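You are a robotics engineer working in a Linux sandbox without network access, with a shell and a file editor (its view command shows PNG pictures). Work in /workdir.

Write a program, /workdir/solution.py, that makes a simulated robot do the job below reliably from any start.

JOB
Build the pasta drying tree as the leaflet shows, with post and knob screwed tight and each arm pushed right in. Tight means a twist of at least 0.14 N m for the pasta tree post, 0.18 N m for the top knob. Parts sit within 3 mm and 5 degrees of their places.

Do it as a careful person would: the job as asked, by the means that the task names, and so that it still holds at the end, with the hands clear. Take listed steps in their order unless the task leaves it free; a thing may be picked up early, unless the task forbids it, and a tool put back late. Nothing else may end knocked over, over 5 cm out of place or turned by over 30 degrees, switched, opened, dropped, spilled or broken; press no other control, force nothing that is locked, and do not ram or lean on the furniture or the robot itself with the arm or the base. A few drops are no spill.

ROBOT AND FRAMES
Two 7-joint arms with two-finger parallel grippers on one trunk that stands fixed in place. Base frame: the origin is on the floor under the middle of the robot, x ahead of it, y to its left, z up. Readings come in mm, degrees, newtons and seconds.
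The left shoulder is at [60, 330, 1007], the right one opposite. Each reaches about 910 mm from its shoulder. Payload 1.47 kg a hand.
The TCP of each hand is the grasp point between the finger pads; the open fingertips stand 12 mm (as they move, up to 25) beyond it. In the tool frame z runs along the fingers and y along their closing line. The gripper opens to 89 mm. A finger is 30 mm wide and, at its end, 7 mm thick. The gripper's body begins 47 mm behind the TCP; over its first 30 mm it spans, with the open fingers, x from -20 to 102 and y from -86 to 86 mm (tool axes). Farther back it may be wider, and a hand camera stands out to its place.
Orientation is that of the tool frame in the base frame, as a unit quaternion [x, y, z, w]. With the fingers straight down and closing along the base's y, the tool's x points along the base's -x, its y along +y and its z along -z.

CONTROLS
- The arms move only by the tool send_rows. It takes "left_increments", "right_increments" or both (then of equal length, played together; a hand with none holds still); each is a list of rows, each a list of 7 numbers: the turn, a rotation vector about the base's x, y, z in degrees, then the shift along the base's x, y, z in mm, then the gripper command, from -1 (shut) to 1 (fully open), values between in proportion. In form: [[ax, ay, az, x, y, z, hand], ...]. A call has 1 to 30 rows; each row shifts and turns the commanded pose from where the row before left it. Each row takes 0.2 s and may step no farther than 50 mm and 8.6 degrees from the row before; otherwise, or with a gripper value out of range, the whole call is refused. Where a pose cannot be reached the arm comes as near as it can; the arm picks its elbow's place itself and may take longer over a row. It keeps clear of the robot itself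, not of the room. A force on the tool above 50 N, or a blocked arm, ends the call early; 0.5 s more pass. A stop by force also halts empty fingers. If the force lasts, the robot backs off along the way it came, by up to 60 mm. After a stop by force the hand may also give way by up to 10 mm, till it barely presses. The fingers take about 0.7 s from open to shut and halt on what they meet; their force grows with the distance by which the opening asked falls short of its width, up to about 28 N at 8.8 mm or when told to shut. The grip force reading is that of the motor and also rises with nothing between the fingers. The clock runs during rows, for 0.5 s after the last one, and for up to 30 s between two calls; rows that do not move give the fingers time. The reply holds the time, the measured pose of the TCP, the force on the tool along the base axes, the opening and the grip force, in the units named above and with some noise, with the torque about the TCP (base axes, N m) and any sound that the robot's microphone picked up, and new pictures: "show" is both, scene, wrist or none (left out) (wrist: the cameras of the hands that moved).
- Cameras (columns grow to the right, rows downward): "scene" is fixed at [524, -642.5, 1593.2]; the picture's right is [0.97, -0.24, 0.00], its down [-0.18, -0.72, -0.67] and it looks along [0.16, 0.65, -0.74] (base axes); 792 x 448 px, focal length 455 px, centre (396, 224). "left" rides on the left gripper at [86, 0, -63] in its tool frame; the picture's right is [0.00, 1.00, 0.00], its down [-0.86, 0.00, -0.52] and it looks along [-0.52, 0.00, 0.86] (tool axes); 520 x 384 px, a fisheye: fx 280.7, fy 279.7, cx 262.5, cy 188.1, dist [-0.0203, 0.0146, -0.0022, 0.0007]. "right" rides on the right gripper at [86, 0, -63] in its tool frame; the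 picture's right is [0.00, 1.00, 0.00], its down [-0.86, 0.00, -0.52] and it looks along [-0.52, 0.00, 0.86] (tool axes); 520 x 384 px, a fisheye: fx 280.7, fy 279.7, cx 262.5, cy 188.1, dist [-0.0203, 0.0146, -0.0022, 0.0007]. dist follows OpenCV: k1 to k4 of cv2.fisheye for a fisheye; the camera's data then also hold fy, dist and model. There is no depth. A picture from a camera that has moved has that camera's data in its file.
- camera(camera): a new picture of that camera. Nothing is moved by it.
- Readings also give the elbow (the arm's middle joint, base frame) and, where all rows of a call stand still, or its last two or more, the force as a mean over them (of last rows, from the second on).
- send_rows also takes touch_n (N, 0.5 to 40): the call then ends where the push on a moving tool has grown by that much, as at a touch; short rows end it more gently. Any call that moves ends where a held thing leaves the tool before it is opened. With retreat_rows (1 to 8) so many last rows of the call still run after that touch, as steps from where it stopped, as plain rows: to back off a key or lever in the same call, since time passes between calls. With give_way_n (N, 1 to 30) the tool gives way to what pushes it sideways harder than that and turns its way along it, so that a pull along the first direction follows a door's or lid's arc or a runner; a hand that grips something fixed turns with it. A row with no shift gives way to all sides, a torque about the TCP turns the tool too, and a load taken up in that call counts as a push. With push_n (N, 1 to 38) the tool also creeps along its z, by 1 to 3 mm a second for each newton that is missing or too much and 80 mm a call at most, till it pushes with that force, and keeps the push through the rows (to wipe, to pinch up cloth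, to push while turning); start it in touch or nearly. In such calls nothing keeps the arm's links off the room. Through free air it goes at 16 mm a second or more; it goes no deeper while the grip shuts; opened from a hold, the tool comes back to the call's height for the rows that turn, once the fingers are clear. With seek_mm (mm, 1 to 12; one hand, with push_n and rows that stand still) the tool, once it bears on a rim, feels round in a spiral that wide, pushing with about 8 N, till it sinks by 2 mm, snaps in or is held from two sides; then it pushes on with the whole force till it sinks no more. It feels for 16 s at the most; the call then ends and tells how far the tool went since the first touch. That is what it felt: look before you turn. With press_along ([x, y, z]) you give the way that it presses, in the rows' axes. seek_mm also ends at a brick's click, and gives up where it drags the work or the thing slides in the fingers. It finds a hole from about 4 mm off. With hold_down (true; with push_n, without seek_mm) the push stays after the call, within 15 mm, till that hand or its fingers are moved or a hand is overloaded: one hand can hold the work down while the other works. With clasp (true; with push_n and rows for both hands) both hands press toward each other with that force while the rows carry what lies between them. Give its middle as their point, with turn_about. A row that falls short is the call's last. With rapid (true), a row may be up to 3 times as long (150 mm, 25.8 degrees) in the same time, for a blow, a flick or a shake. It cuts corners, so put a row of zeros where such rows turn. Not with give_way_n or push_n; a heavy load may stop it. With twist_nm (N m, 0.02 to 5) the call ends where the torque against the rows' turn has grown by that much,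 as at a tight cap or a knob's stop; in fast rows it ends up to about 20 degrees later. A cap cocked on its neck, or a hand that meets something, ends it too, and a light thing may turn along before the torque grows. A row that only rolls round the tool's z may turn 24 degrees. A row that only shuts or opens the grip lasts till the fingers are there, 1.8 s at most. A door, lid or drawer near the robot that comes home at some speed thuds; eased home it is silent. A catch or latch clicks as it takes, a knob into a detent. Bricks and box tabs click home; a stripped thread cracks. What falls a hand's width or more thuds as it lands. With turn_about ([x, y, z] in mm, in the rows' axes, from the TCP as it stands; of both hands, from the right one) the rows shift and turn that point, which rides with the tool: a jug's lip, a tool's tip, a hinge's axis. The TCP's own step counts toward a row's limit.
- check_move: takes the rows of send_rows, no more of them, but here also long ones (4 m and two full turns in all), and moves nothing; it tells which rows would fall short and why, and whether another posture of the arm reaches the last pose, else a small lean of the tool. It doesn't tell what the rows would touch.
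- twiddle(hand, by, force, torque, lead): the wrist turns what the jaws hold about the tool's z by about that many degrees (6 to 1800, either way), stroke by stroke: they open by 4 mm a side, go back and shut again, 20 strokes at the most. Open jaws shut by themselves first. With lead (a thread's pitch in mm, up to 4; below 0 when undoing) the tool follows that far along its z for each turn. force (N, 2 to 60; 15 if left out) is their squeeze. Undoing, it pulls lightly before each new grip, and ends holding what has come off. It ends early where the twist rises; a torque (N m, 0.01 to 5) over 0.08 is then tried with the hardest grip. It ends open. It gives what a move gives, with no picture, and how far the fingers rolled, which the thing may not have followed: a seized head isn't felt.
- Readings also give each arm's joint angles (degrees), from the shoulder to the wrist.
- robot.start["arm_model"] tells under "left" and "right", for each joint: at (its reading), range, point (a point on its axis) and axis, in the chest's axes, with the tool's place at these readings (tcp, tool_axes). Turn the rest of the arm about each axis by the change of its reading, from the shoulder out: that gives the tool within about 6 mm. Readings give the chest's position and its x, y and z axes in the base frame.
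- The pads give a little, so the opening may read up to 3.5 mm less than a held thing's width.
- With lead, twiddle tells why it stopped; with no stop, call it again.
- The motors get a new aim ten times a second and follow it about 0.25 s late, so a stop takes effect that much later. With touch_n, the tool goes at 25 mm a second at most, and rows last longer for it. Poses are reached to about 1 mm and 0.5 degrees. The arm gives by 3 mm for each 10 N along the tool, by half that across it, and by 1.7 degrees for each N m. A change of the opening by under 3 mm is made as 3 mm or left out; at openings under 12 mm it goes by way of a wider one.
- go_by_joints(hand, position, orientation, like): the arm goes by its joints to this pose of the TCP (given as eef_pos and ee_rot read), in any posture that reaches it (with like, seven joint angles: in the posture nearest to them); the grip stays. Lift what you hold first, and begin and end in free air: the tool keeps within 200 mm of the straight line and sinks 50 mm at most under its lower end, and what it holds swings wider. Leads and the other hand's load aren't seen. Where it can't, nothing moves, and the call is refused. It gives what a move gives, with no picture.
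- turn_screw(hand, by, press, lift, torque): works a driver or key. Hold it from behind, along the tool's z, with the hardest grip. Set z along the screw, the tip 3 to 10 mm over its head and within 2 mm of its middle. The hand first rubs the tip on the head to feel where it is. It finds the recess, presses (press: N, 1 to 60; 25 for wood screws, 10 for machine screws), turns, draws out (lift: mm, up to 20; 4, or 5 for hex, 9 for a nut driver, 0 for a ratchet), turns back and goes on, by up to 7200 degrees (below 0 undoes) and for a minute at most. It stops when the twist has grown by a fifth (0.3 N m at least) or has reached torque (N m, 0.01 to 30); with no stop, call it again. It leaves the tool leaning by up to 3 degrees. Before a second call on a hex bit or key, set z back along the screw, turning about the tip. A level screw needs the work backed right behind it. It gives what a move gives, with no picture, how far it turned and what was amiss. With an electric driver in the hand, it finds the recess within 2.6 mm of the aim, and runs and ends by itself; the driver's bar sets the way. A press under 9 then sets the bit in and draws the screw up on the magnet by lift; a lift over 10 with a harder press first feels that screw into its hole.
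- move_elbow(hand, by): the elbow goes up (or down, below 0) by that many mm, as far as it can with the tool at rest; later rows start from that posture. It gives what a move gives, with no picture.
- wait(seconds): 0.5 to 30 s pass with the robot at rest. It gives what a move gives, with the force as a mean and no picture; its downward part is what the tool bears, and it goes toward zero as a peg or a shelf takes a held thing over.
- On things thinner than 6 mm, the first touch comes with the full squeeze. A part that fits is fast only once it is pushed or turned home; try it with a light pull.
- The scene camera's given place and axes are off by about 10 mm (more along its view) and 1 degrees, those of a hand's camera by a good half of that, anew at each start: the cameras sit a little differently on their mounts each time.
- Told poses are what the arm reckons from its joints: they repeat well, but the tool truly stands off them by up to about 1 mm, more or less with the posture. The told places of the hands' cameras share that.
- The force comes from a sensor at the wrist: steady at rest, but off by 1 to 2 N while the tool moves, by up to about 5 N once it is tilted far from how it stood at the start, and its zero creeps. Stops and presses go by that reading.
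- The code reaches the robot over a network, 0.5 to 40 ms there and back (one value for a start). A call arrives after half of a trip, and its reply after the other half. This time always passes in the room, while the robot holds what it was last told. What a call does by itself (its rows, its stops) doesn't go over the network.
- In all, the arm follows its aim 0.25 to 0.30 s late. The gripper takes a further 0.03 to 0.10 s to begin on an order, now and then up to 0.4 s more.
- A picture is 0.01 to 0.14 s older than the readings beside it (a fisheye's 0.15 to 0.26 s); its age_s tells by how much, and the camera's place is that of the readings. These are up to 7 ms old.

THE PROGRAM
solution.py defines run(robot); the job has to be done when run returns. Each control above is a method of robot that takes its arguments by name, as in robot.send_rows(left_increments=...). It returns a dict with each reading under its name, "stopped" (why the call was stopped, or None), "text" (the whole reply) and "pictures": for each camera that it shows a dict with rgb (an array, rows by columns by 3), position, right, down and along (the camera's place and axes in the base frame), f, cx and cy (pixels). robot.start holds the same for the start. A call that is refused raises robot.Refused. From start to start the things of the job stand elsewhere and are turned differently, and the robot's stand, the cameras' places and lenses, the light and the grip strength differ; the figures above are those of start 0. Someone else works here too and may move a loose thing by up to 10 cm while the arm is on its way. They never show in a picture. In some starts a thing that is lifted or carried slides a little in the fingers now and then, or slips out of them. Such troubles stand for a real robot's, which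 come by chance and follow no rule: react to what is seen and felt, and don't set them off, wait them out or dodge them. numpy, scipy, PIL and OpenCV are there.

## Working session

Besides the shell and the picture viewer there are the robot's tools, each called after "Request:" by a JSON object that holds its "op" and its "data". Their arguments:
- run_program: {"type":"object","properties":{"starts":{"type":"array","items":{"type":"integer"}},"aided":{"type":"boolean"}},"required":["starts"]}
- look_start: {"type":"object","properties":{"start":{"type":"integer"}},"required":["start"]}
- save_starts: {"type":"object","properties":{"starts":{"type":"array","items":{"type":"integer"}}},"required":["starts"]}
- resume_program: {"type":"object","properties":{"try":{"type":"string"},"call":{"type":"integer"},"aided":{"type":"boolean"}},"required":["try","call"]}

Start 0 reads:
time: 0.0
left_eef_pos: [334.7, 622.0, 1001.3]
left_ee_rot: [0.0, 1.0, 0.001, 0.001]
left_ft_force: [0.0, 0.0, 0.0]
left_torque: [0.0, 0.0, 0.0]
left_finger_gap: 88.8
left_grasp_force: 0.0
left_joint angles: [-41.1, -14.5, -5.2, 126.3, -1.4, 68.0, 134.4]
left_elbow: [39.9, 319.1, 1304.2]
right_eef_pos: [435.5, -156.5, 1017.9]
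right_ee_rot: [0.0, 1.0, 0.0, 0.0]
right_ft_force: [0.0, 0.0, 0.0]
right_torque: [0.0, 0.0, 0.0]
right_finger_gap: 88.8
right_grasp_force: 0.1
right_joint angles: [66.4, -15.8, -37.2, 121.4, -10.0, 71.6, -146.6]
right_elbow: [73.1, -379.1, 1300.2]
chest position: [0.1, -0.1, 1006.9]
chest axes: [[1.0, 0.0, 0.0], [0.0, 1.0, 0.0], [0.0, 0.0, 1.0]]
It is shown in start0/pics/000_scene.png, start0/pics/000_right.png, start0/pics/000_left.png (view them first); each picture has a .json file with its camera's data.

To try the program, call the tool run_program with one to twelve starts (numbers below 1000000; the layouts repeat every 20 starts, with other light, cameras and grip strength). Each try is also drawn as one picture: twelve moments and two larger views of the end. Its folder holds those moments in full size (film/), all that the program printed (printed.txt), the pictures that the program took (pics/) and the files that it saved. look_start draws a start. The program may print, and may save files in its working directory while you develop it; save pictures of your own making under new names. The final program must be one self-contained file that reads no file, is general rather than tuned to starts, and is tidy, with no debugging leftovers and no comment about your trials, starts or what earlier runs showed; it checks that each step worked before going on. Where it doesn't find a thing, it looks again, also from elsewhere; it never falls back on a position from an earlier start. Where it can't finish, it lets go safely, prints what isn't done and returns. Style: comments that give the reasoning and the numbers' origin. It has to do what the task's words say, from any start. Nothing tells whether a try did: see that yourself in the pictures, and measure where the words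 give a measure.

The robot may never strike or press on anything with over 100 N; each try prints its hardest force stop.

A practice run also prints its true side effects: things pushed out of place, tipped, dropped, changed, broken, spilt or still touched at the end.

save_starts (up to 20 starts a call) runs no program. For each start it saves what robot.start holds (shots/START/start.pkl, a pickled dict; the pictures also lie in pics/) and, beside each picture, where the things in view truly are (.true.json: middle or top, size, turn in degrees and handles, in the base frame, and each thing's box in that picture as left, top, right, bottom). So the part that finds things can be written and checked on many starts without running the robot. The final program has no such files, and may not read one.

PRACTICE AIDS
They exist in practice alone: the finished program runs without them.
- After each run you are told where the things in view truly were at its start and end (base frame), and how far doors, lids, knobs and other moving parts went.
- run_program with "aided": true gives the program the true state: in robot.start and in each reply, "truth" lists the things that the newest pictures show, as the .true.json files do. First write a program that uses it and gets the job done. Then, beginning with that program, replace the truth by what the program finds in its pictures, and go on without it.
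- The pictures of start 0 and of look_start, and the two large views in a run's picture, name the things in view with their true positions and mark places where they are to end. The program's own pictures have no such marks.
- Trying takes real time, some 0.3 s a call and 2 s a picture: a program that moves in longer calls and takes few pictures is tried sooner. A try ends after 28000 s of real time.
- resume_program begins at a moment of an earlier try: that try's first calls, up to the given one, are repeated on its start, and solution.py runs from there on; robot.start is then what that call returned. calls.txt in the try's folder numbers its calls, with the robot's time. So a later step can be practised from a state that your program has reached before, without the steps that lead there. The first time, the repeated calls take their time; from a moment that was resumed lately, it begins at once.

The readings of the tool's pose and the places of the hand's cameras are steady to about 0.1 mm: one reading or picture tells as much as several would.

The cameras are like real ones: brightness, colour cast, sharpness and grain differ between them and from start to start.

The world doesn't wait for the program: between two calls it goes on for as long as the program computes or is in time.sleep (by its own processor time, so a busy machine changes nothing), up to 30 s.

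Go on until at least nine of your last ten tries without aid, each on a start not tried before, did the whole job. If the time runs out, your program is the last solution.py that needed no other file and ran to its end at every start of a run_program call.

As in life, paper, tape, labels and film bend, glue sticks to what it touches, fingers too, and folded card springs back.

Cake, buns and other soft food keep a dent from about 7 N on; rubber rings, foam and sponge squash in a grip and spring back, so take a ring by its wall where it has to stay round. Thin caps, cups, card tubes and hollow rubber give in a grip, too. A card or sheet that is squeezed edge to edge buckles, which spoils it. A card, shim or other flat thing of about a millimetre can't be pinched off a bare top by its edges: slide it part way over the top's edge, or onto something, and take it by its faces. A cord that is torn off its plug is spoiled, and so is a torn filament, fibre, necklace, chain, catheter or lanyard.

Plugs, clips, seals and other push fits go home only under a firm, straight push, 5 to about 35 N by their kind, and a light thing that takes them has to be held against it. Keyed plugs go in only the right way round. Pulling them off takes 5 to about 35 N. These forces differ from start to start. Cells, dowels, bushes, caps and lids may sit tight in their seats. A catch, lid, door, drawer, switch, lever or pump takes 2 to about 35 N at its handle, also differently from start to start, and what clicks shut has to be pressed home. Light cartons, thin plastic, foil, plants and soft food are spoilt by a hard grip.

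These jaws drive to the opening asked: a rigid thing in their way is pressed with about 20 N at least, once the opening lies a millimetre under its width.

```bash
cd /workdir; ls -laR . | head -50; cat start0/pics/*.json
```

```text
.:
total 16
drwxr-xr-x  4 agent agent 4096 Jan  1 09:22 .
drwxr-xr-x 22 root  root  4096 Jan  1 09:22 ..
drwxr-xr-x  2 agent agent 4096 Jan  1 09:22 pics
drwxr-xr-x  3 agent agent 4096 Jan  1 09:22 start0

./pics:
total 8
drwxr-xr-x 2 agent agent 4096 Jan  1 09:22 .
drwxr-xr-x 4 agent agent 4096 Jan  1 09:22 ..

./start0:
total 12
drwxr-xr-x 3 agent agent 4096 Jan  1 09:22 .
drwxr-xr-x 4 agent agent 4096 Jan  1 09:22 ..
drwxr-xr-x 2 agent agent 4096 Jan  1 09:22 pics

./start0/pics:
total 1128
drwxr-xr-x 2 agent agent   4096 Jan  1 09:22 .
drwxr-xr-x 3 agent agent   4096 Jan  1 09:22 ..
-rw-r--r-- 1 agent agent    268 Jan  1  1970 000_left.json
-rw-r--r-- 1 agent agent 270258 Jan  1  1970 000_left.png
-rw-r--r-- 1 agent agent    271 Jan  1  1970 000_right.json
-rw-r--r-- 1 agent agent 264103 Jan  1  1970 000_right.png
-rw-r--r-- 1 agent agent    196 Jan  1  1970 000_scene.json
-rw-r--r-- 1 agent agent 597049 Jan  1  1970 000_scene.png
{"position": [248.4, 621.7, 1064.6], "right": [0.0013, 1.0, 0.0009], "down": [0.8553, -0.0016, 0.518], "along": [0.518, 0.0001, -0.8553], "f": 280.7, "cx": 262.5, "cy": 188.1, "fy": 279.7, "dist": [-0.0203, 0.0146, -0.0022, 0.0007], "model": "fisheye", "age_s": 0.202}{"position": [349.8, -156.8, 1081.3], "right": [0.0005, 1.0, 0.0004], "down": [0.8559, -0.0007, 0.5172], "along": [0.5172, 0.0001, -0.8559], "f": 280.7, "cx": 262.5, "cy": 188.1, "fy": 279.7, "dist": [-0.0203, 0.0146, -0.0022, 0.0007], "model": "fisheye", "age_s": 0.209}{"position": [524.0, -642.5, 1593.2], "right": [0.9712, -0.2383, 0.0], "down":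 [-0.176, -0.7173, -0.6742], "along": [0.1607, 0.6548, -0.7386], "f": 455.2, "cx": 396.0, "cy": 224.0, "age_s": 0.127}
```

View /workdir/start0/pics/000_scene.png

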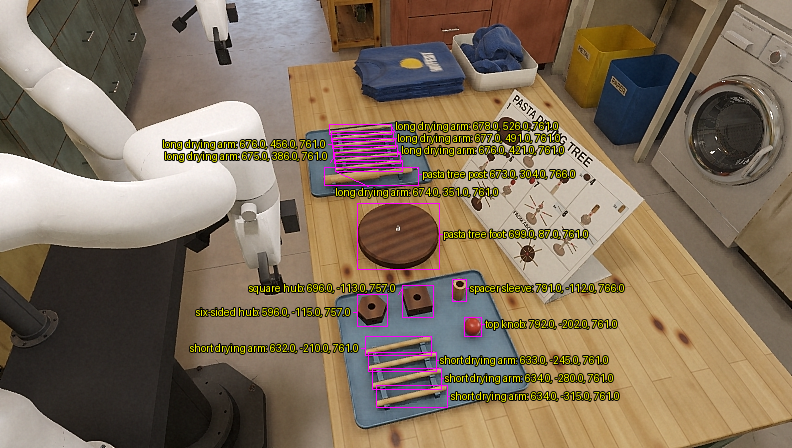

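View /workdir/start0/pics/000_right.png

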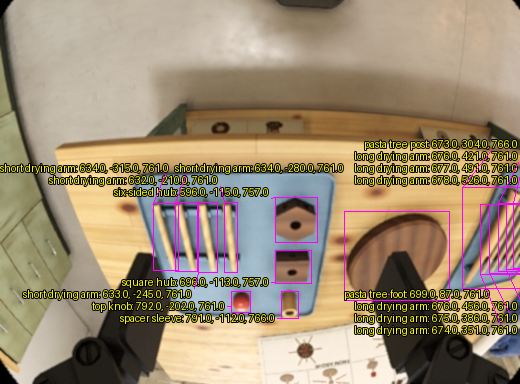

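View /workdir/start0/pics/000_left.png

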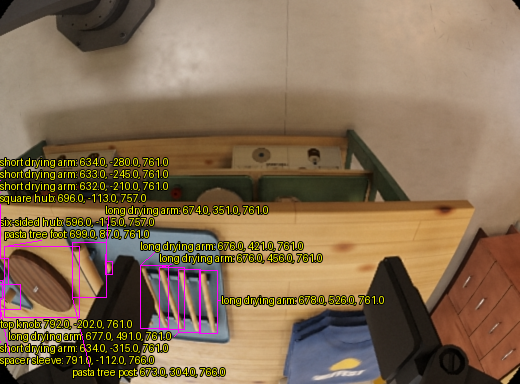

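Request:
{"op": "save_starts", "data": {"starts": [0,1,2,3,4,5,6,7,8,9,10,11,12,13,14,15,16,17,18,19]}}

```text
shots/0: start.pkl, pics/000_scene.true.json, pics/000_right.true.json, pics/000_left.true.json
shots/1: start.pkl, pics/000_scene.true.json, pics/000_right.true.json, pics/000_left.true.json
shots/2: start.pkl, pics/000_scene.true.json, pics/000_right.true.json, pics/000_left.true.json
shots/3: start.pkl, pics/000_scene.true.json, pics/000_right.true.json, pics/000_left.true.json
shots/4: start.pkl, pics/000_scene.true.json, pics/000_right.true.json, pics/000_left.true.json
shots/5: start.pkl, pics/000_scene.true.json, pics/000_right.true.json, pics/000_left.true.json
shots/6: start.pkl, pics/000_scene.true.json, pics/000_right.true.json, pics/000_left.true.json
shots/7: start.pkl, pics/000_scene.true.json, pics/000_right.true.json, pics/000_left.true.json
shots/8: start.pkl, pics/000_scene.true.json, pics/000_right.true.json, pics/000_left.true.json
shots/9: start.pkl, pics/000_scene.true.json, pics/000_right.true.json, pics/000_left.true.json
shots/10: start.pkl, pics/000_scene.true.json, pics/000_right.true.json, pics/000_left.true.json
shots/11: start.pkl, pics/000_scene.true.json, pics/000_right.true.json, pics/000_left.true.json
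shots/12: start.pkl, pics/000_scene.true.json, pics/000_right.true.json, pics/000_left.true.json
shots/13: start.pkl, pics/000_scene.true.json, pics/000_right.true.json, pics/000_left.true.json
shots/14: start.pkl, pics/000_scene.true.json, pics/000_right.true.json, pics/000_left.true.json
shots/15: start.pkl, pics/000_scene.true.json, pics/000_right.true.json, pics/000_left.true.json
shots/16: start.pkl, pics/000_scene.true.json, pics/000_right.true.json, pics/000_left.true.json
shots/17: start.pkl, pics/000_scene.true.json, pics/000_right.true.json, pics/000_left.true.json
shots/18: start.pkl, pics/000_scene.true.json, pics/000_right.true.json, pics/000_left.true.json
shots/19: start.pkl, pics/000_scene.true.json, pics/000_right.true.json, pics/000_left.true.json
```

```bash
cd /workdir; ls shots/0 shots/0/pics; cat shots/0/pics/000_scene.true.json; python -c "
import pickle
d=pickle.load(open('shots/0/start.pkl','rb'))
for k,v in d.items():
    if k=='pictures':
        for c,p in v.items(): print(c,{a:(b if a!='rgb' else b.shape) for a,b in p.items()})
    else: print(k,':',v)
"; nproc; free -g; python -V; pip list 2>/dev/null
```

```text
shots/0:
pics
start.pkl

shots/0/pics:
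000_left.json
000_left.png
000_left.true.json
000_right.json
000_right.png
000_right.true.json
000_scene.json
000_scene.png
000_scene.true.json
{"time_s": 0.0, "things": [{"name": "pasta tree foot", "centre": [699.0, 87.0, 761.0], "size": [200.0, 200.0, 42.0], "yaw": -164.0, "tilt": 0, "foot_top_z": [740.0, 782.0], "box": [357, 203, 439, 269]}, {"name": "six-sided hub", "centre": [596.0, -115.0, 757.0], "size": [56.0, 65.0, 26.0], "yaw": -89.0, "tilt": 0, "foot_top_z": [744.0, 770.0], "box": [357, 294, 387, 326]}, {"name": "long drying arm", "centre": [678.0, 526.0, 761.0], "size": [190.0, 10.0, 10.0], "yaw": -1.0, "tilt": 10, "foot_top_z": [755.0, 767.0], "box": [329, 124, 391, 134]}, {"name": "long drying arm", "centre": [677.0, 491.0, 761.0], "size": [190.0, 10.0, 10.0], "yaw": -1.0, "tilt": 10, "foot_top_z": [755.0, 767.0], "box": [331, 131, 393, 141]}, {"name": "long drying arm", "centre": [676.0, 456.0, 761.0], "size": [190.0, 10.0, 10.0], "yaw": -1.0, "tilt": 10, "foot_top_z": [755.0, 767.0], "box": [332, 138, 395, 148]}, {"name": "long drying arm", "centre": [676.0, 421.0, 761.0], "size": [190.0, 10.0, 10.0], "yaw": -1.0, "tilt": 10, "foot_top_z": [755.0, 767.0], "box": [333, 145, 397, 156]}, {"name": "long drying arm", "centre": [675.0, 386.0, 761.0], "size": [190.0, 10.0, 10.0], "yaw": -1.0, "tilt": 10, "foot_top_z": [755.0, 767.0], "box": [334, 152, 400, 163]}, {"name": "long drying arm", "centre": [674.0, 351.0, 761.0], "size": [190.0, 10.0, 10.0], "yaw": -1.0, "tilt": 10, "foot_top_z": [755.0, 767.0], "box": [335, 160, 402, 171]}, {"name": "square hub", "centre": [696.0, -113.0, 757.0], "size": [54.0, 54.0, 26.0], "yaw": -89.0, "tilt": 0, "foot_top_z": [744.0, 770.0], "box": [402, 285, 433, 317]}, {"name": "short drying arm", "centre": [632.0, -210.0, 761.0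], "size": [135.0, 10.0, 10.0], "yaw": 1.0, "tilt": 11, "foot_top_z": [755.0, 767.0], "box": [365, 336, 431, 355]}, {"name": "short drying arm", "centre": [633.0, -245.0, 761.0], "size": [135.0, 10.0, 10.0], "yaw": 1.0, "tilt": 11, "foot_top_z": [755.0, 767.0], "box": [368, 352, 436, 371]}, {"name": "short drying arm", "centre": [634.0, -280.0, 761.0], "size": [135.0, 10.0, 10.0], "yaw": 1.0, "tilt": 11, "foot_top_z": [755.0, 767.0], "box": [372, 368, 441, 389]}, {"name": "short drying arm", "centre": [634.0, -315.0, 761.0], "size": [135.0, 10.0, 10.0], "yaw": 1.0, "tilt": 11, "foot_top_z": [755.0, 767.0], "box": [376, 385, 447, 407]}, {"name": "spacer sleeve", "centre": [791.0, -112.0, 766.0], "size": [28.0, 27.0, 45.0], "yaw": -89.0, "tilt": 0, "foot_top_z": [744.0, 789.0], "box": [452, 279, 466, 301]}, {"name": "pasta tree post", "centre": [673.0, 304.0, 766.0], "size": [26.0, 26.0, 260.0], "yaw": -91.0, "tilt": 90, "foot_top_z": [752.0, 780.0], "box": [324, 167, 418, 185]}, {"name": "top knob", "centre": [792.0, -202.0, 761.0], "size": [34.0, 32.0, 34.0], "yaw": -89.0, "tilt": 0, "foot_top_z": [744.0, 778.0], "box": [464, 317, 481, 336]}]}stopped : None
text : time: 0.0
left_eef_pos: [334.7, 622.0, 1001.3]
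left_ee_rot: [0.0, 1.0, 0.001, 0.001]
left_ft_force: [0.0, 0.0, 0.0]
left_torque: [0.0, 0.0, 0.0]
left_finger_gap: 88.8
left_grasp_force: 0.0
left_joint angles: [-41.1, -14.5, -5.2, 126.3, -1.4, 68.0, 134.4]
left_elbow: [39.9, 319.1, 1304.2]
right_eef_pos: [435.5, -156.5, 1017.9]
right_ee_rot: [0.0, 1.0, 0.0, 0.0]
right_ft_force: [0.0, 0.0, 0.0]
right_torque: [0.0, 0.0, 0.0]
right_finger_gap: 88.8
right_grasp_force: 0.1
right_joint angles: [66.4, -15.8, -37.2, 121.4, -10.0, 71.6, -146.6]
right_elbow: [73.1, -379.1, 1300.2]
chest position: [0.1, -0.1, 1006.9]
chest axes: [[1.0, 0.0, 0.0], [0.0, 1.0, 0.0], [0.0, 0.0, 1.0]]
time : 0.0
left_eef_pos : [334.7, 622.0, 1001.3]
left_ee_rot : [0.0, 1.0, 0.001, 0.001]
left_ft_force : [0.0, 0.0, 0.0]
left_torque : [0.0, 0.0, 0.0]
left_finger_gap : 88.8
left_grasp_force : 0.0
left_joint angles : [-41.1, -14.5, -5.2, 126.3, -1.4, 68.0, 134.4]
left_elbow : [39.9, 319.1, 1304.2]
right_eef_pos : [435.5, -156.5, 1017.9]
right_ee_rot : [0.0, 1.0, 0.0, 0.0]
right_ft_force : [0.0, 0.0, 0.0]
right_torque : [0.0, 0.0, 0.0]
right_finger_gap : 88.8
right_grasp_force : 0.1
right_joint angles : [66.4, -15.8, -37.2, 121.4, -10.0, 71.6, -146.6]
right_elbow : [73.1, -379.1, 1300.2]
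chest position : [0.1, -0.1, 1006.9]
chest axes : [[1.0, 0.0, 0.0], [0.0, 1.0, 0.0], [0.0, 0.0, 1.0]]
scene {'position': array([ 524. , -642.5, 1593.2]), 'right': array([ 0.9712, -0.2383,  0.    ]), 'down': array([-0.176 , -0.7173, -0.6742]), 'along': array([ 0.1607,  0.6548, -0.7386]), 'f': 455.2, 'cx': 396.0, 'cy': 224.0, 'age_s': 0.127, 'rgb': (448, 792, 3)}
right {'position': array([ 349.8, -156.8, 1081.3]), 'right': array([5.e-04, 1.e+00, 4.e-04]), 'down': array([ 8.559e-01, -7.000e-04,  5.172e-01]), 'along': array([ 5.172e-01,  1.000e-04, -8.559e-01]), 'f': 280.7, 'cx': 262.5, 'cy': 188.1, 'fy': 279.7, 'dist': array([-0.0203,  0.0146, -0.0022,  0.0007]), 'model': 'fisheye', 'age_s': 0.209, 'rgb': (384, 520, 3)}
left {'position': array([ 248.4,  621.7, 1064.6]), 'right': array([1.3e-03, 1.0e+00, 9.0e-04]), 'down': array([ 0.8553, -0.0016,  0.518 ]), 'along': array([ 5.180e-01,  1.000e-04, -8.553e-01]), 'f': 280.7, 'cx': 262.5, 'cy': 188.1, 'fy': 279.7, 'dist': array([-0.0203,  0.0146, -0.0022,  0.0007]), 'model': 'fisheye', 'age_s': 0.202, 'rgb': (384, 520, 3)}
arm_model : {'left': {'at': [-41.07, -14.51, -5.2, 126.34, -1.37, 68.02, 134.37], 'range': [[-175.0, 175.0], [-116.0, 118.0], [-175.0, 175.0], [-3.0, 181.0], [-175.0, 175.0], [-95.0, 178.0], [-175.0, 175.0]], 'point': [[60.0, 330.0, 0.0], [60.0, 330.0, 0.0], [4.7, 281.8, 283.7], [39.7, 318.6, 296.8], [281.0, 567.6, 241.0], [281.0, 567.6, 241.0], [334.3, 622.0, 144.2]], 'axis': [[0.0, 0.0, -1.0], [-0.657, 0.7539, 0.0], [0.1889, 0.1646, -0.9681], [-0.7204, 0.6932, -0.0227], [-0.6495, -0.6628, 0.3726], [-0.7144, 0.6998, -0.0004], [-0.0016, -0.001, 1.0]], 'slides': [False, False, False, False, False, False, False], 'tcp': [334.6, 622.1, -5.6], 'tool_axes': [[-1.0, 0.0007, -0.0016], [0.0007, 1.0, 0.001], [0.0016,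 0.001, -1.0]]}, 'right': {'at': [66.37, -15.83, -37.23, 121.37, -10.03, 71.6, -146.62], 'range': [[-175.0, 175.0], [-116.0, 118.0], [-175.0, 175.0], [-3.0, 181.0], [-175.0, 175.0], [-95.0, 178.0], [-175.0, 175.0]], 'point': [[60.0, -330.0, 0.0], [60.0, -330.0, 0.0], [28.0, -403.2, 281.9], [73.2, -379.1, 293.3], [372.1, -198.3, 257.7], [372.1, -198.3, 257.7], [435.6, -156.5, 160.7]], 'axis': [[0.0, 0.0, 1.0], [-0.9161, 0.4009, 0.0], [-0.1094, -0.25, 0.9621], [-0.4961, 0.8525, 0.1651], [0.7924, 0.5222, -0.3154], [-0.5503, 0.835, -0.0001], [0.0003, 0.0, -1.0]], 'slides': [False, False, False, False, False, False, False], 'tcp': [435.6, -156.5, 10.9], 'tool_axes': [[-1.0, -0.0001, -0.0003], [-0.0001, 1.0, 0.0], [0.0003, 0.0, -1.0]]}}
2
               total        used        free      shared  buff/cache   available
Mem:               3           0           3           0           0           3
Swap:              0           0           0
Python 3.13.15
```

```bash
cd /workdir; mkdir -p dev v; python -c "
import numpy,scipy,cv2,PIL;print(numpy.__version__,scipy.__version__,cv2.__version__,PIL.__version__)
try:
    import matplotlib; print('mpl')
except Exception as e: print(e)
from PIL import Image
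im=Image.open('shots/0/pics/000_scene.png'); im.crop((290,70,660,440)).resize((1480,1480),Image.LANCZOS).save('v/a.png')
ims=[Image.open(f'shots/{i}/pics/000_scene.png') for i in range(20)]
for k in range(4):
    M=Image.new('RGB',(792*2,448*3))
    for j in range(6):
        if k*6+j<20: M.paste(ims[k*6+j],(792*(j%2),448*(j//2)))
    M.save(f'v/m{k}.png')
"; which gcc cc g++
```

```text
2.3.5 1.16.1 4.12.0 12.3.0
No module named 'matplotlib'which: no gcc in (/usr/local/sbin:/usr/local/bin:/usr/sbin:/usr/bin:/sbin:/bin)
which: no cc in (/usr/local/sbin:/usr/local/bin:/usr/sbin:/usr/bin:/sbin:/bin)
which: no g++ in (/usr/local/sbin:/usr/local/bin:/usr/sbin:/usr/bin:/sbin:/bin)
```

View /workdir/v/a.png

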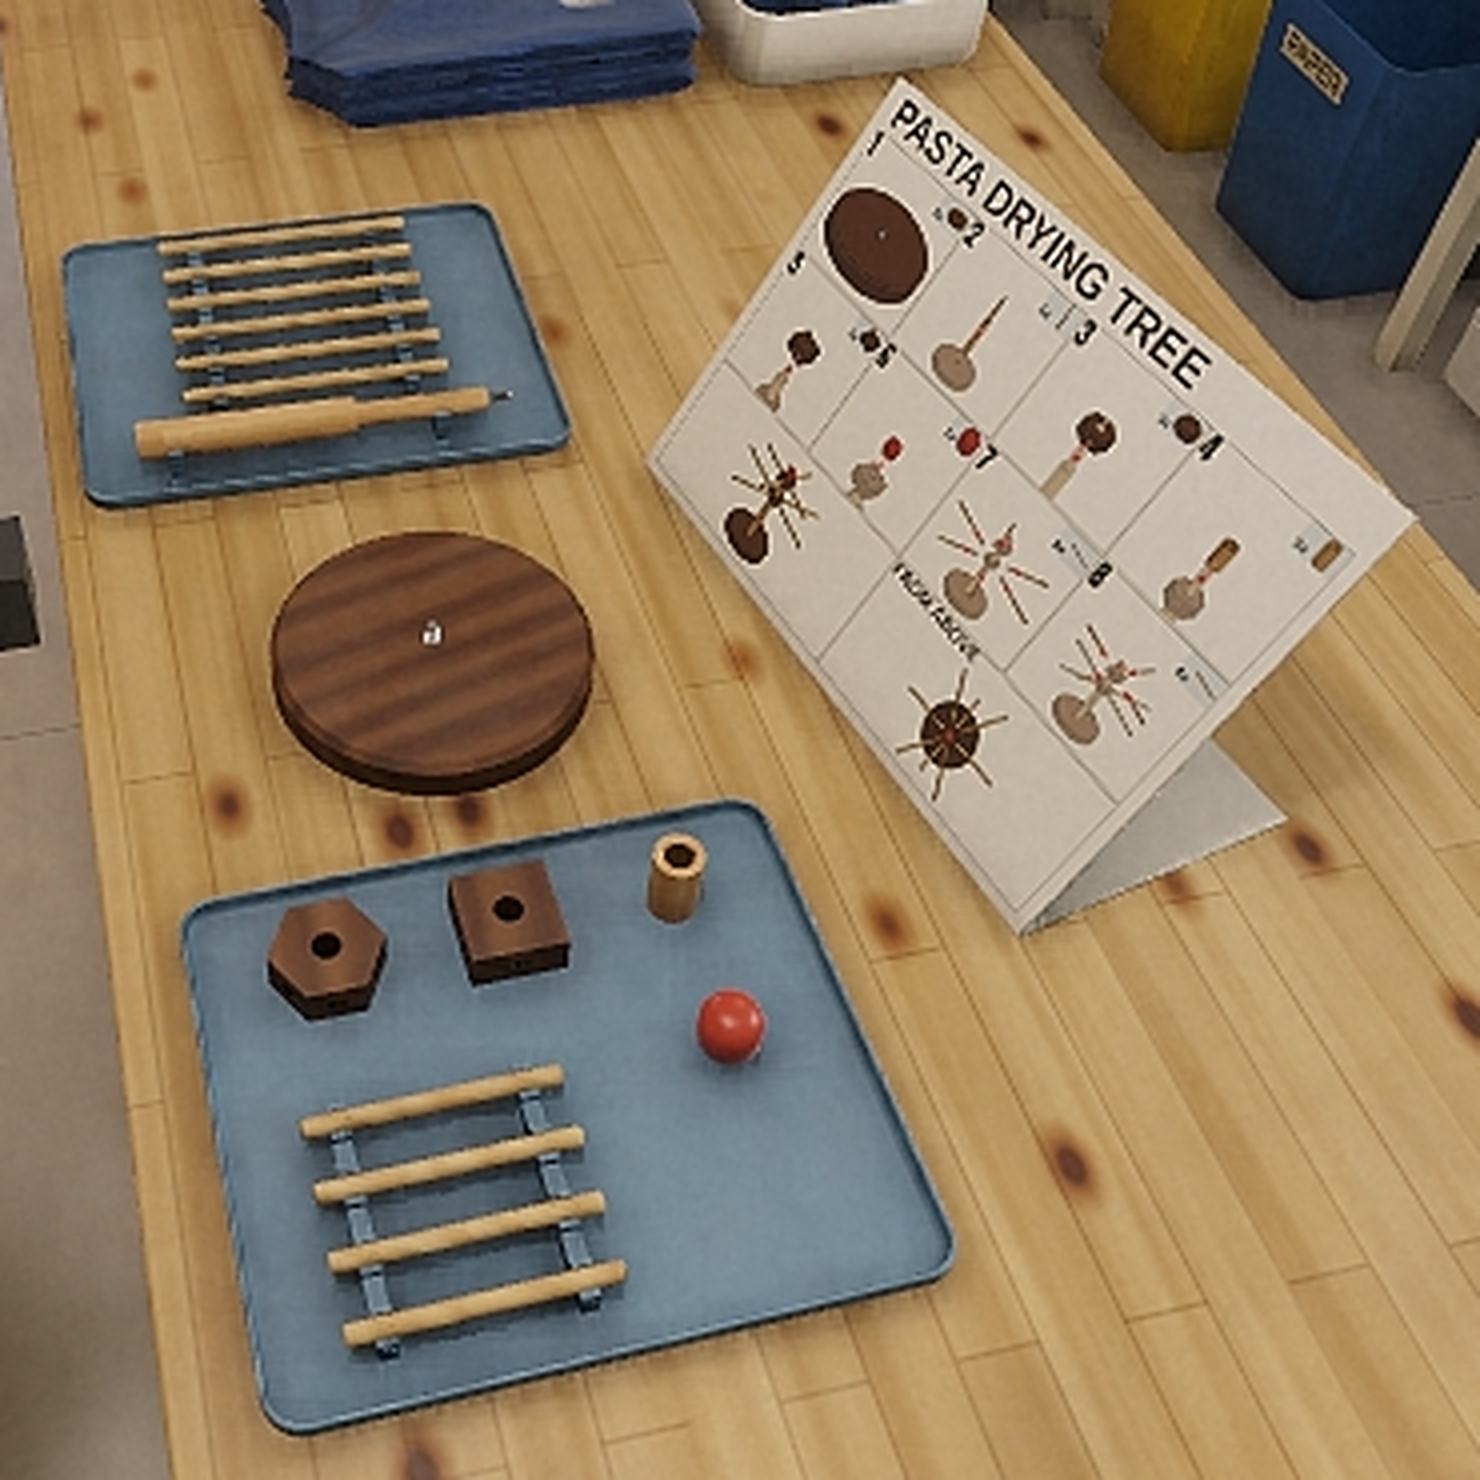

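View /workdir/v/m0.png

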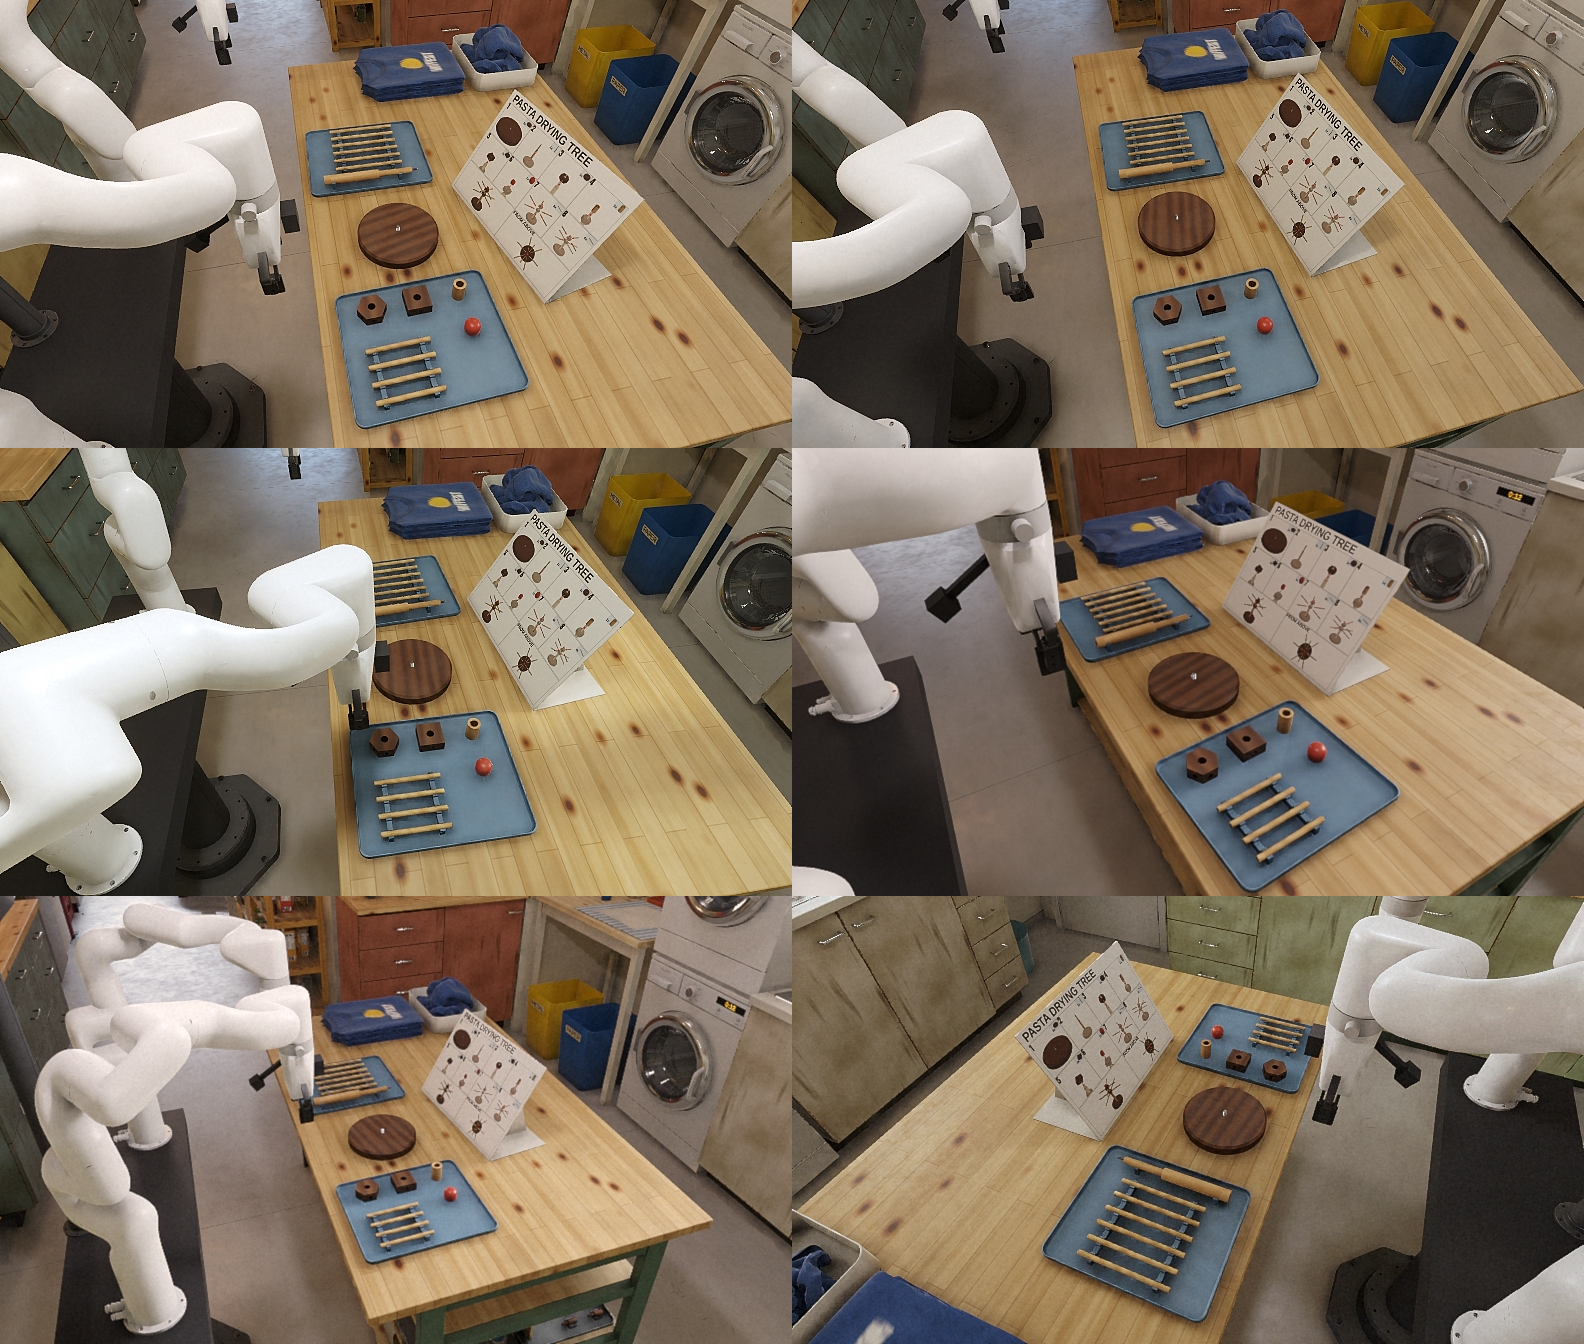

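```bash
cd /workdir; python -c "
import json,pickle,numpy as np
for i in range(20):
    T={}
    th=json.load(open(f'shots/{i}/pics/000_scene.true.json'))['things']
    d=pickle.load(open(f'shots/{i}/start.pkl','rb'))
    print(i,'L',d['left_eef_pos'],'R',d['right_eef_pos'],'cam',d['pictures']['scene']['position'],d['pictures']['scene']['f'],d['pictures']['scene']['rgb'].shape, d['pictures']['left']['f'], d['chest position'])
    seen=set();s=''
    for t in th:
        if t['name'] in seen: continue
        seen.add(t['name']); s+=' %s %s y%d;'%(t['name'].replace('pasta tree ','').replace(' drying arm','')[:6],[int(x) for x in t['centre']],t['yaw'])
    print('   ',len(th),s)
"
```

```text
0 L [334.7, 622.0, 1001.3] R [435.5, -156.5, 1017.9] cam [ 524.  -642.5 1593.2] 455.2 (448, 792, 3) 280.7 [0.1, -0.1, 1006.9]
    16  foot [699, 87, 761] y-164; six-si [596, -115, 757] y-89; long [678, 526, 761] y-1; square [696, -113, 757] y-89; short [632, -210, 761] y1; spacer [791, -112, 766] y-89; post [673, 304, 766] y-91; top kn [792, -202, 761] y-89;
1 L [354.5, 601.3, 1014.8] R [414.3, -206.3, 1053.7] cam [ 569.1 -648.  1647.5] 441.5 (448, 792, 3) 280.7 [-0.1, -0.1, 1007.0]
    16  foot [724, 62, 761] y-99; six-si [646, -181, 757] y-90; long [744, 474, 761] y-2; square [746, -180, 757] y-90; short [682, -276, 761] y0; spacer [841, -179, 766] y-90; post [736, 253, 766] y-92; top kn [842, -269, 761] y-90;
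2 L [439.2, 680.3, 988.8] R [544.9, -220.7, 985.9] cam [ 545.3 -676.1 1569.4] 442.9 (448, 792, 3) 280.7 [-0.1, 0.1, 1006.9]
    16  foot [689, 38, 761] y-92; six-si [595, -165, 757] y-90; long [679, 480, 761] y4; square [695, -165, 757] y-90; short [630, -261, 761] y0; spacer [790, -165, 766] y-90; post [696, 260, 766] y-86; top kn [790, -255, 761] y-90;
3 L [354.3, 601.9, 1033.8] R [363.7, -145.0, 1090.2] cam [ 279.3 -680.9 1450.4] 493.7 (448, 792, 3) 280.7 [-0.1, 0.0, 1007.0]
    16  foot [691, 39, 761] y16; six-si [589, -173, 757] y-87; long [687, 485, 761] y-1; square [689, -167, 757] y-87; short [630, -266, 761] y3; spacer [784, -161, 766] y-87; post [683, 264, 766] y-91; top kn [789, -251, 761] y-87;
4 L [459.7, 196.1, 1065.1] R [447.0, -120.1, 1044.3] cam [  245.6 -1316.8  1818.3] 615.4 (448, 792, 3) 280.7 [-0.1, 0.0, 1007.0]
    16  foot [705, 92, 761] y-74; six-si [592, -128, 757] y-89; long [680, 542, 761] y1; square [692, -127, 757] y-89; short [628, -224, 761] y1; spacer [787, -126, 766] y-89; post [683, 321, 766] y-89; top kn [788, -216, 761] y-89;
5 L [433.4, 161.7, 1039.6] R [416.4, -202.5, 1048.5] cam [ 433.   714.1 1554. ] 449.0 (448, 792, 3) 280.7 [-0.1, 0.0, 1007.0]
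    16  foot [648, 33, 761] y-95; six-si [586, -176, 757] y-90; long [686, 462, 761] y1; square [686, -175, 757] y-90; short [622, -271, 761] y0; spacer [781, -174, 766] y-90; post [689, 241, 766] y-89; top kn [782, -264, 761] y-90;
6 L [484.7, 623.1, 1006.0] R [462.4, -325.4, 1014.2] cam [ 169.6  511.3 1725. ] 592.0 (448, 792, 3) 280.7 [-0.0, 0.2, 1006.8]
    16  foot [733, -90, 761] y-91; six-si [652, -266, 757] y-90; long [735, 389, 761] y2; square [752, -265, 757] y-90; short [687, -361, 761] y0; spacer [847, -265, 766] y-90; post [742, 168, 766] y-88; top kn [847, -355, 761] y-90;
7 L [469.5, 141.8, 1000.7] R [408.0, -218.4, 1042.8] cam [ 369.9 -571.2 1645.4] 403.5 (448, 792, 3) 280.7 [0.2, 0.1, 1006.9]
    16  foot [681, -13, 761] y-21; six-si [588, -231, 757] y-89; long [673, 425, 761] y0; square [688, -230, 757] y-89; short [624, -326, 761] y1; spacer [783, -229, 766] y-89; post [672, 204, 766] y-90; top kn [784, -319, 761] y-89;
8 L [425.9, 182.0, 1050.4] R [366.2, -138.2, 1086.4] cam [ 373.   946.7 1859. ] 562.5 (448, 792, 3) 280.7 [-0.0, -0.1, 1007.2]
    16  foot [641, 103, 761] y57; six-si [586, -128, 757] y-87; long [670, 540, 761] y3; square [686, -124, 757] y-87; short [625, -222, 761] y3; spacer [781, -119, 766] y-87; post [683, 319, 766] y-86; top kn [785, -209, 761] y-87;
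9 L [438.7, 681.0, 1002.1] R [437.8, -152.0, 1024.5] cam [ 294.9  818.7 1609.3] 615.4 (448, 792, 3) 280.7 [0.0, -0.1, 1007.0]
    16  foot [716, 64, 761] y-102; six-si [632, -170, 757] y-88; long [735, 463, 761] y0; square [732, -166, 757] y-88; short [670, -264, 761] y2; spacer [827, -163, 766] y-88; post [737, 241, 766] y-90; top kn [830, -253, 761] y-88;
10 L [426.0, 180.5, 1040.8] R [434.7, -159.5, 1039.0] cam [ 354.   745.9 1476.4] 447.6 (448, 792, 3) 280.7 [0.1, -0.0, 1007.1]
    16  foot [667, 53, 761] y169; six-si [598, -159, 757] y-93; long [685, 480, 761] y-1; square [698, -165, 757] y-93; short [627, -256, 761] y-3; spacer [793, -170, 766] y-93; post [683, 259, 766] y-91; top kn [787, -260, 761] y-93;
11 L [456.1, 225.5, 1015.8] R [412.7, -209.1, 1019.9] cam [ 541.5 -774.3 1410.3] 477.1 (448, 792, 3) 280.7 [-0.0, 0.1, 1007.0]
    16  foot [666, 52, 761] y95; six-si [596, -164, 757] y-91; long [676, 485, 761] y0; square [696, -166, 757] y-91; short [629, -260, 761] y-1; spacer [791, -168, 766] y-91; post [676, 264, 766] y-90; top kn [789, -258, 761] y-91;
12 L [388.8, 558.4, 1067.1] R [414.7, -205.1, 1072.2] cam [ 375.6  701.5 1679.6] 521.7 (448, 792, 3) 280.7 [0.1, 0.1, 1007.0]
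    16  foot [711, -57, 761] y174; six-si [637, -271, 757] y-89; long [734, 380, 761] y1; square [737, -270, 757] y-89; short [673, -366, 761] y1; spacer [832, -269, 766] y-89; post [736, 158, 766] y-89; top kn [833, -359, 761] y-89;
13 L [332.3, 623.8, 1029.6] R [372.6, -580.7, 1078.8] cam [ 418.9  955.3 1512.6] 520.8 (448, 792, 3) 280.7 [0.0, 0.2, 1006.9]
    16  foot [719, 98, 761] y-170; six-si [647, -102, 757] y-95; long [731, 532, 761] y-2; square [746, -110, 757] y-95; short [674, -200, 761] y-5; spacer [841, -118, 766] y-95; post [724, 311, 766] y-92; top kn [834, -207, 761] y-95;
14 L [350.8, 605.0, 1094.9] R [432.2, -165.7, 1062.5] cam [ 323.1 1223.  1684. ] 615.4 (448, 792, 3) 280.7 [0.1, -0.1, 1006.8]
    16  foot [679, 59, 761] y102; six-si [595, -165, 757] y-90; long [687, 488, 761] y1; square [695, -165, 757] y-90; short [630, -261, 761] y0; spacer [790, -165, 766] y-90; post [692, 267, 766] y-89; top kn [790, -255, 761] y-90;
15 L [451.3, 206.4, 1024.5] R [455.2, -251.5, 1009.8] cam [  234.6 -1155.4  2088.9] 615.4 (448, 792, 3) 280.7 [-0.0, -0.1, 1007.0]
    16  foot [723, 46, 761] y-76; six-si [583, -182, 757] y-88; long [679, 468, 761] y-2; square [683, -178, 757] y-88; short [621, -276, 761] y2; spacer [778, -175, 766] y-88; post [672, 247, 766] y-92; top kn [781, -265, 761] y-88;
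16 L [417.7, 199.0, 1063.8] R [374.8, -114.5, 1074.4] cam [ 354.8  798.3 1381.8] 470.4 (448, 792, 3) 280.7 [0.2, 0.2, 1007.0]
    16  foot [720, 64, 761] y-101; six-si [595, -165, 757] y-90; long [693, 474, 761] y-2; square [695, -165, 757] y-90; short [630, -261, 761] y0; spacer [790, -165, 766] y-90; post [687, 253, 766] y-92; top kn [790, -255, 761] y-90;
17 L [334.0, 622.1, 990.6] R [430.5, -169.4, 1063.3] cam [ 358.7  895.  1527.6] 509.5 (448, 792, 3) 280.7 [-0.1, 0.1, 1007.1]
    16  foot [725, 115, 761] y79; six-si [593, -129, 757] y-88; long [668, 514, 761] y0; square [693, -125, 757] y-88; short [632, -223, 761] y2; spacer [788, -121, 766] y-88; post [669, 293, 766] y-89; top kn [791, -211, 761] y-88;
18 L [434.6, 158.3, 1062.9] R [542.6, -270.7, 999.5] cam [ 482.7  691.5 1587.1] 418.8 (448, 792, 3) 280.7 [0.0, -0.2, 1007.1]
    16  foot [702, 62, 761] y17; six-si [645, -165, 757] y-90; long [722, 487, 761] y5; square [745, -165, 757] y-90; short [680, -261, 761] y0; spacer [840, -165, 766] y-90; post [741, 267, 766] y-85; top kn [840, -255, 761] y-90;
19 L [432.0, 165.3, 1013.9] R [458.1, -658.7, 994.4] cam [ 473.8  607.  1751.5] 434.5 (448, 792, 3) 280.7 [-0.0, 0.0, 1007.0]
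    16  foot [724, 106, 761] y-101; six-si [650, -128, 757] y-92; long [729, 528, 761] y0; square [750, -132, 757] y-92; short [682, -225, 761] y-2; spacer [845, -135, 766] y-92; post [730, 307, 766] y-90; top kn [842, -225, 761] y-92;
```

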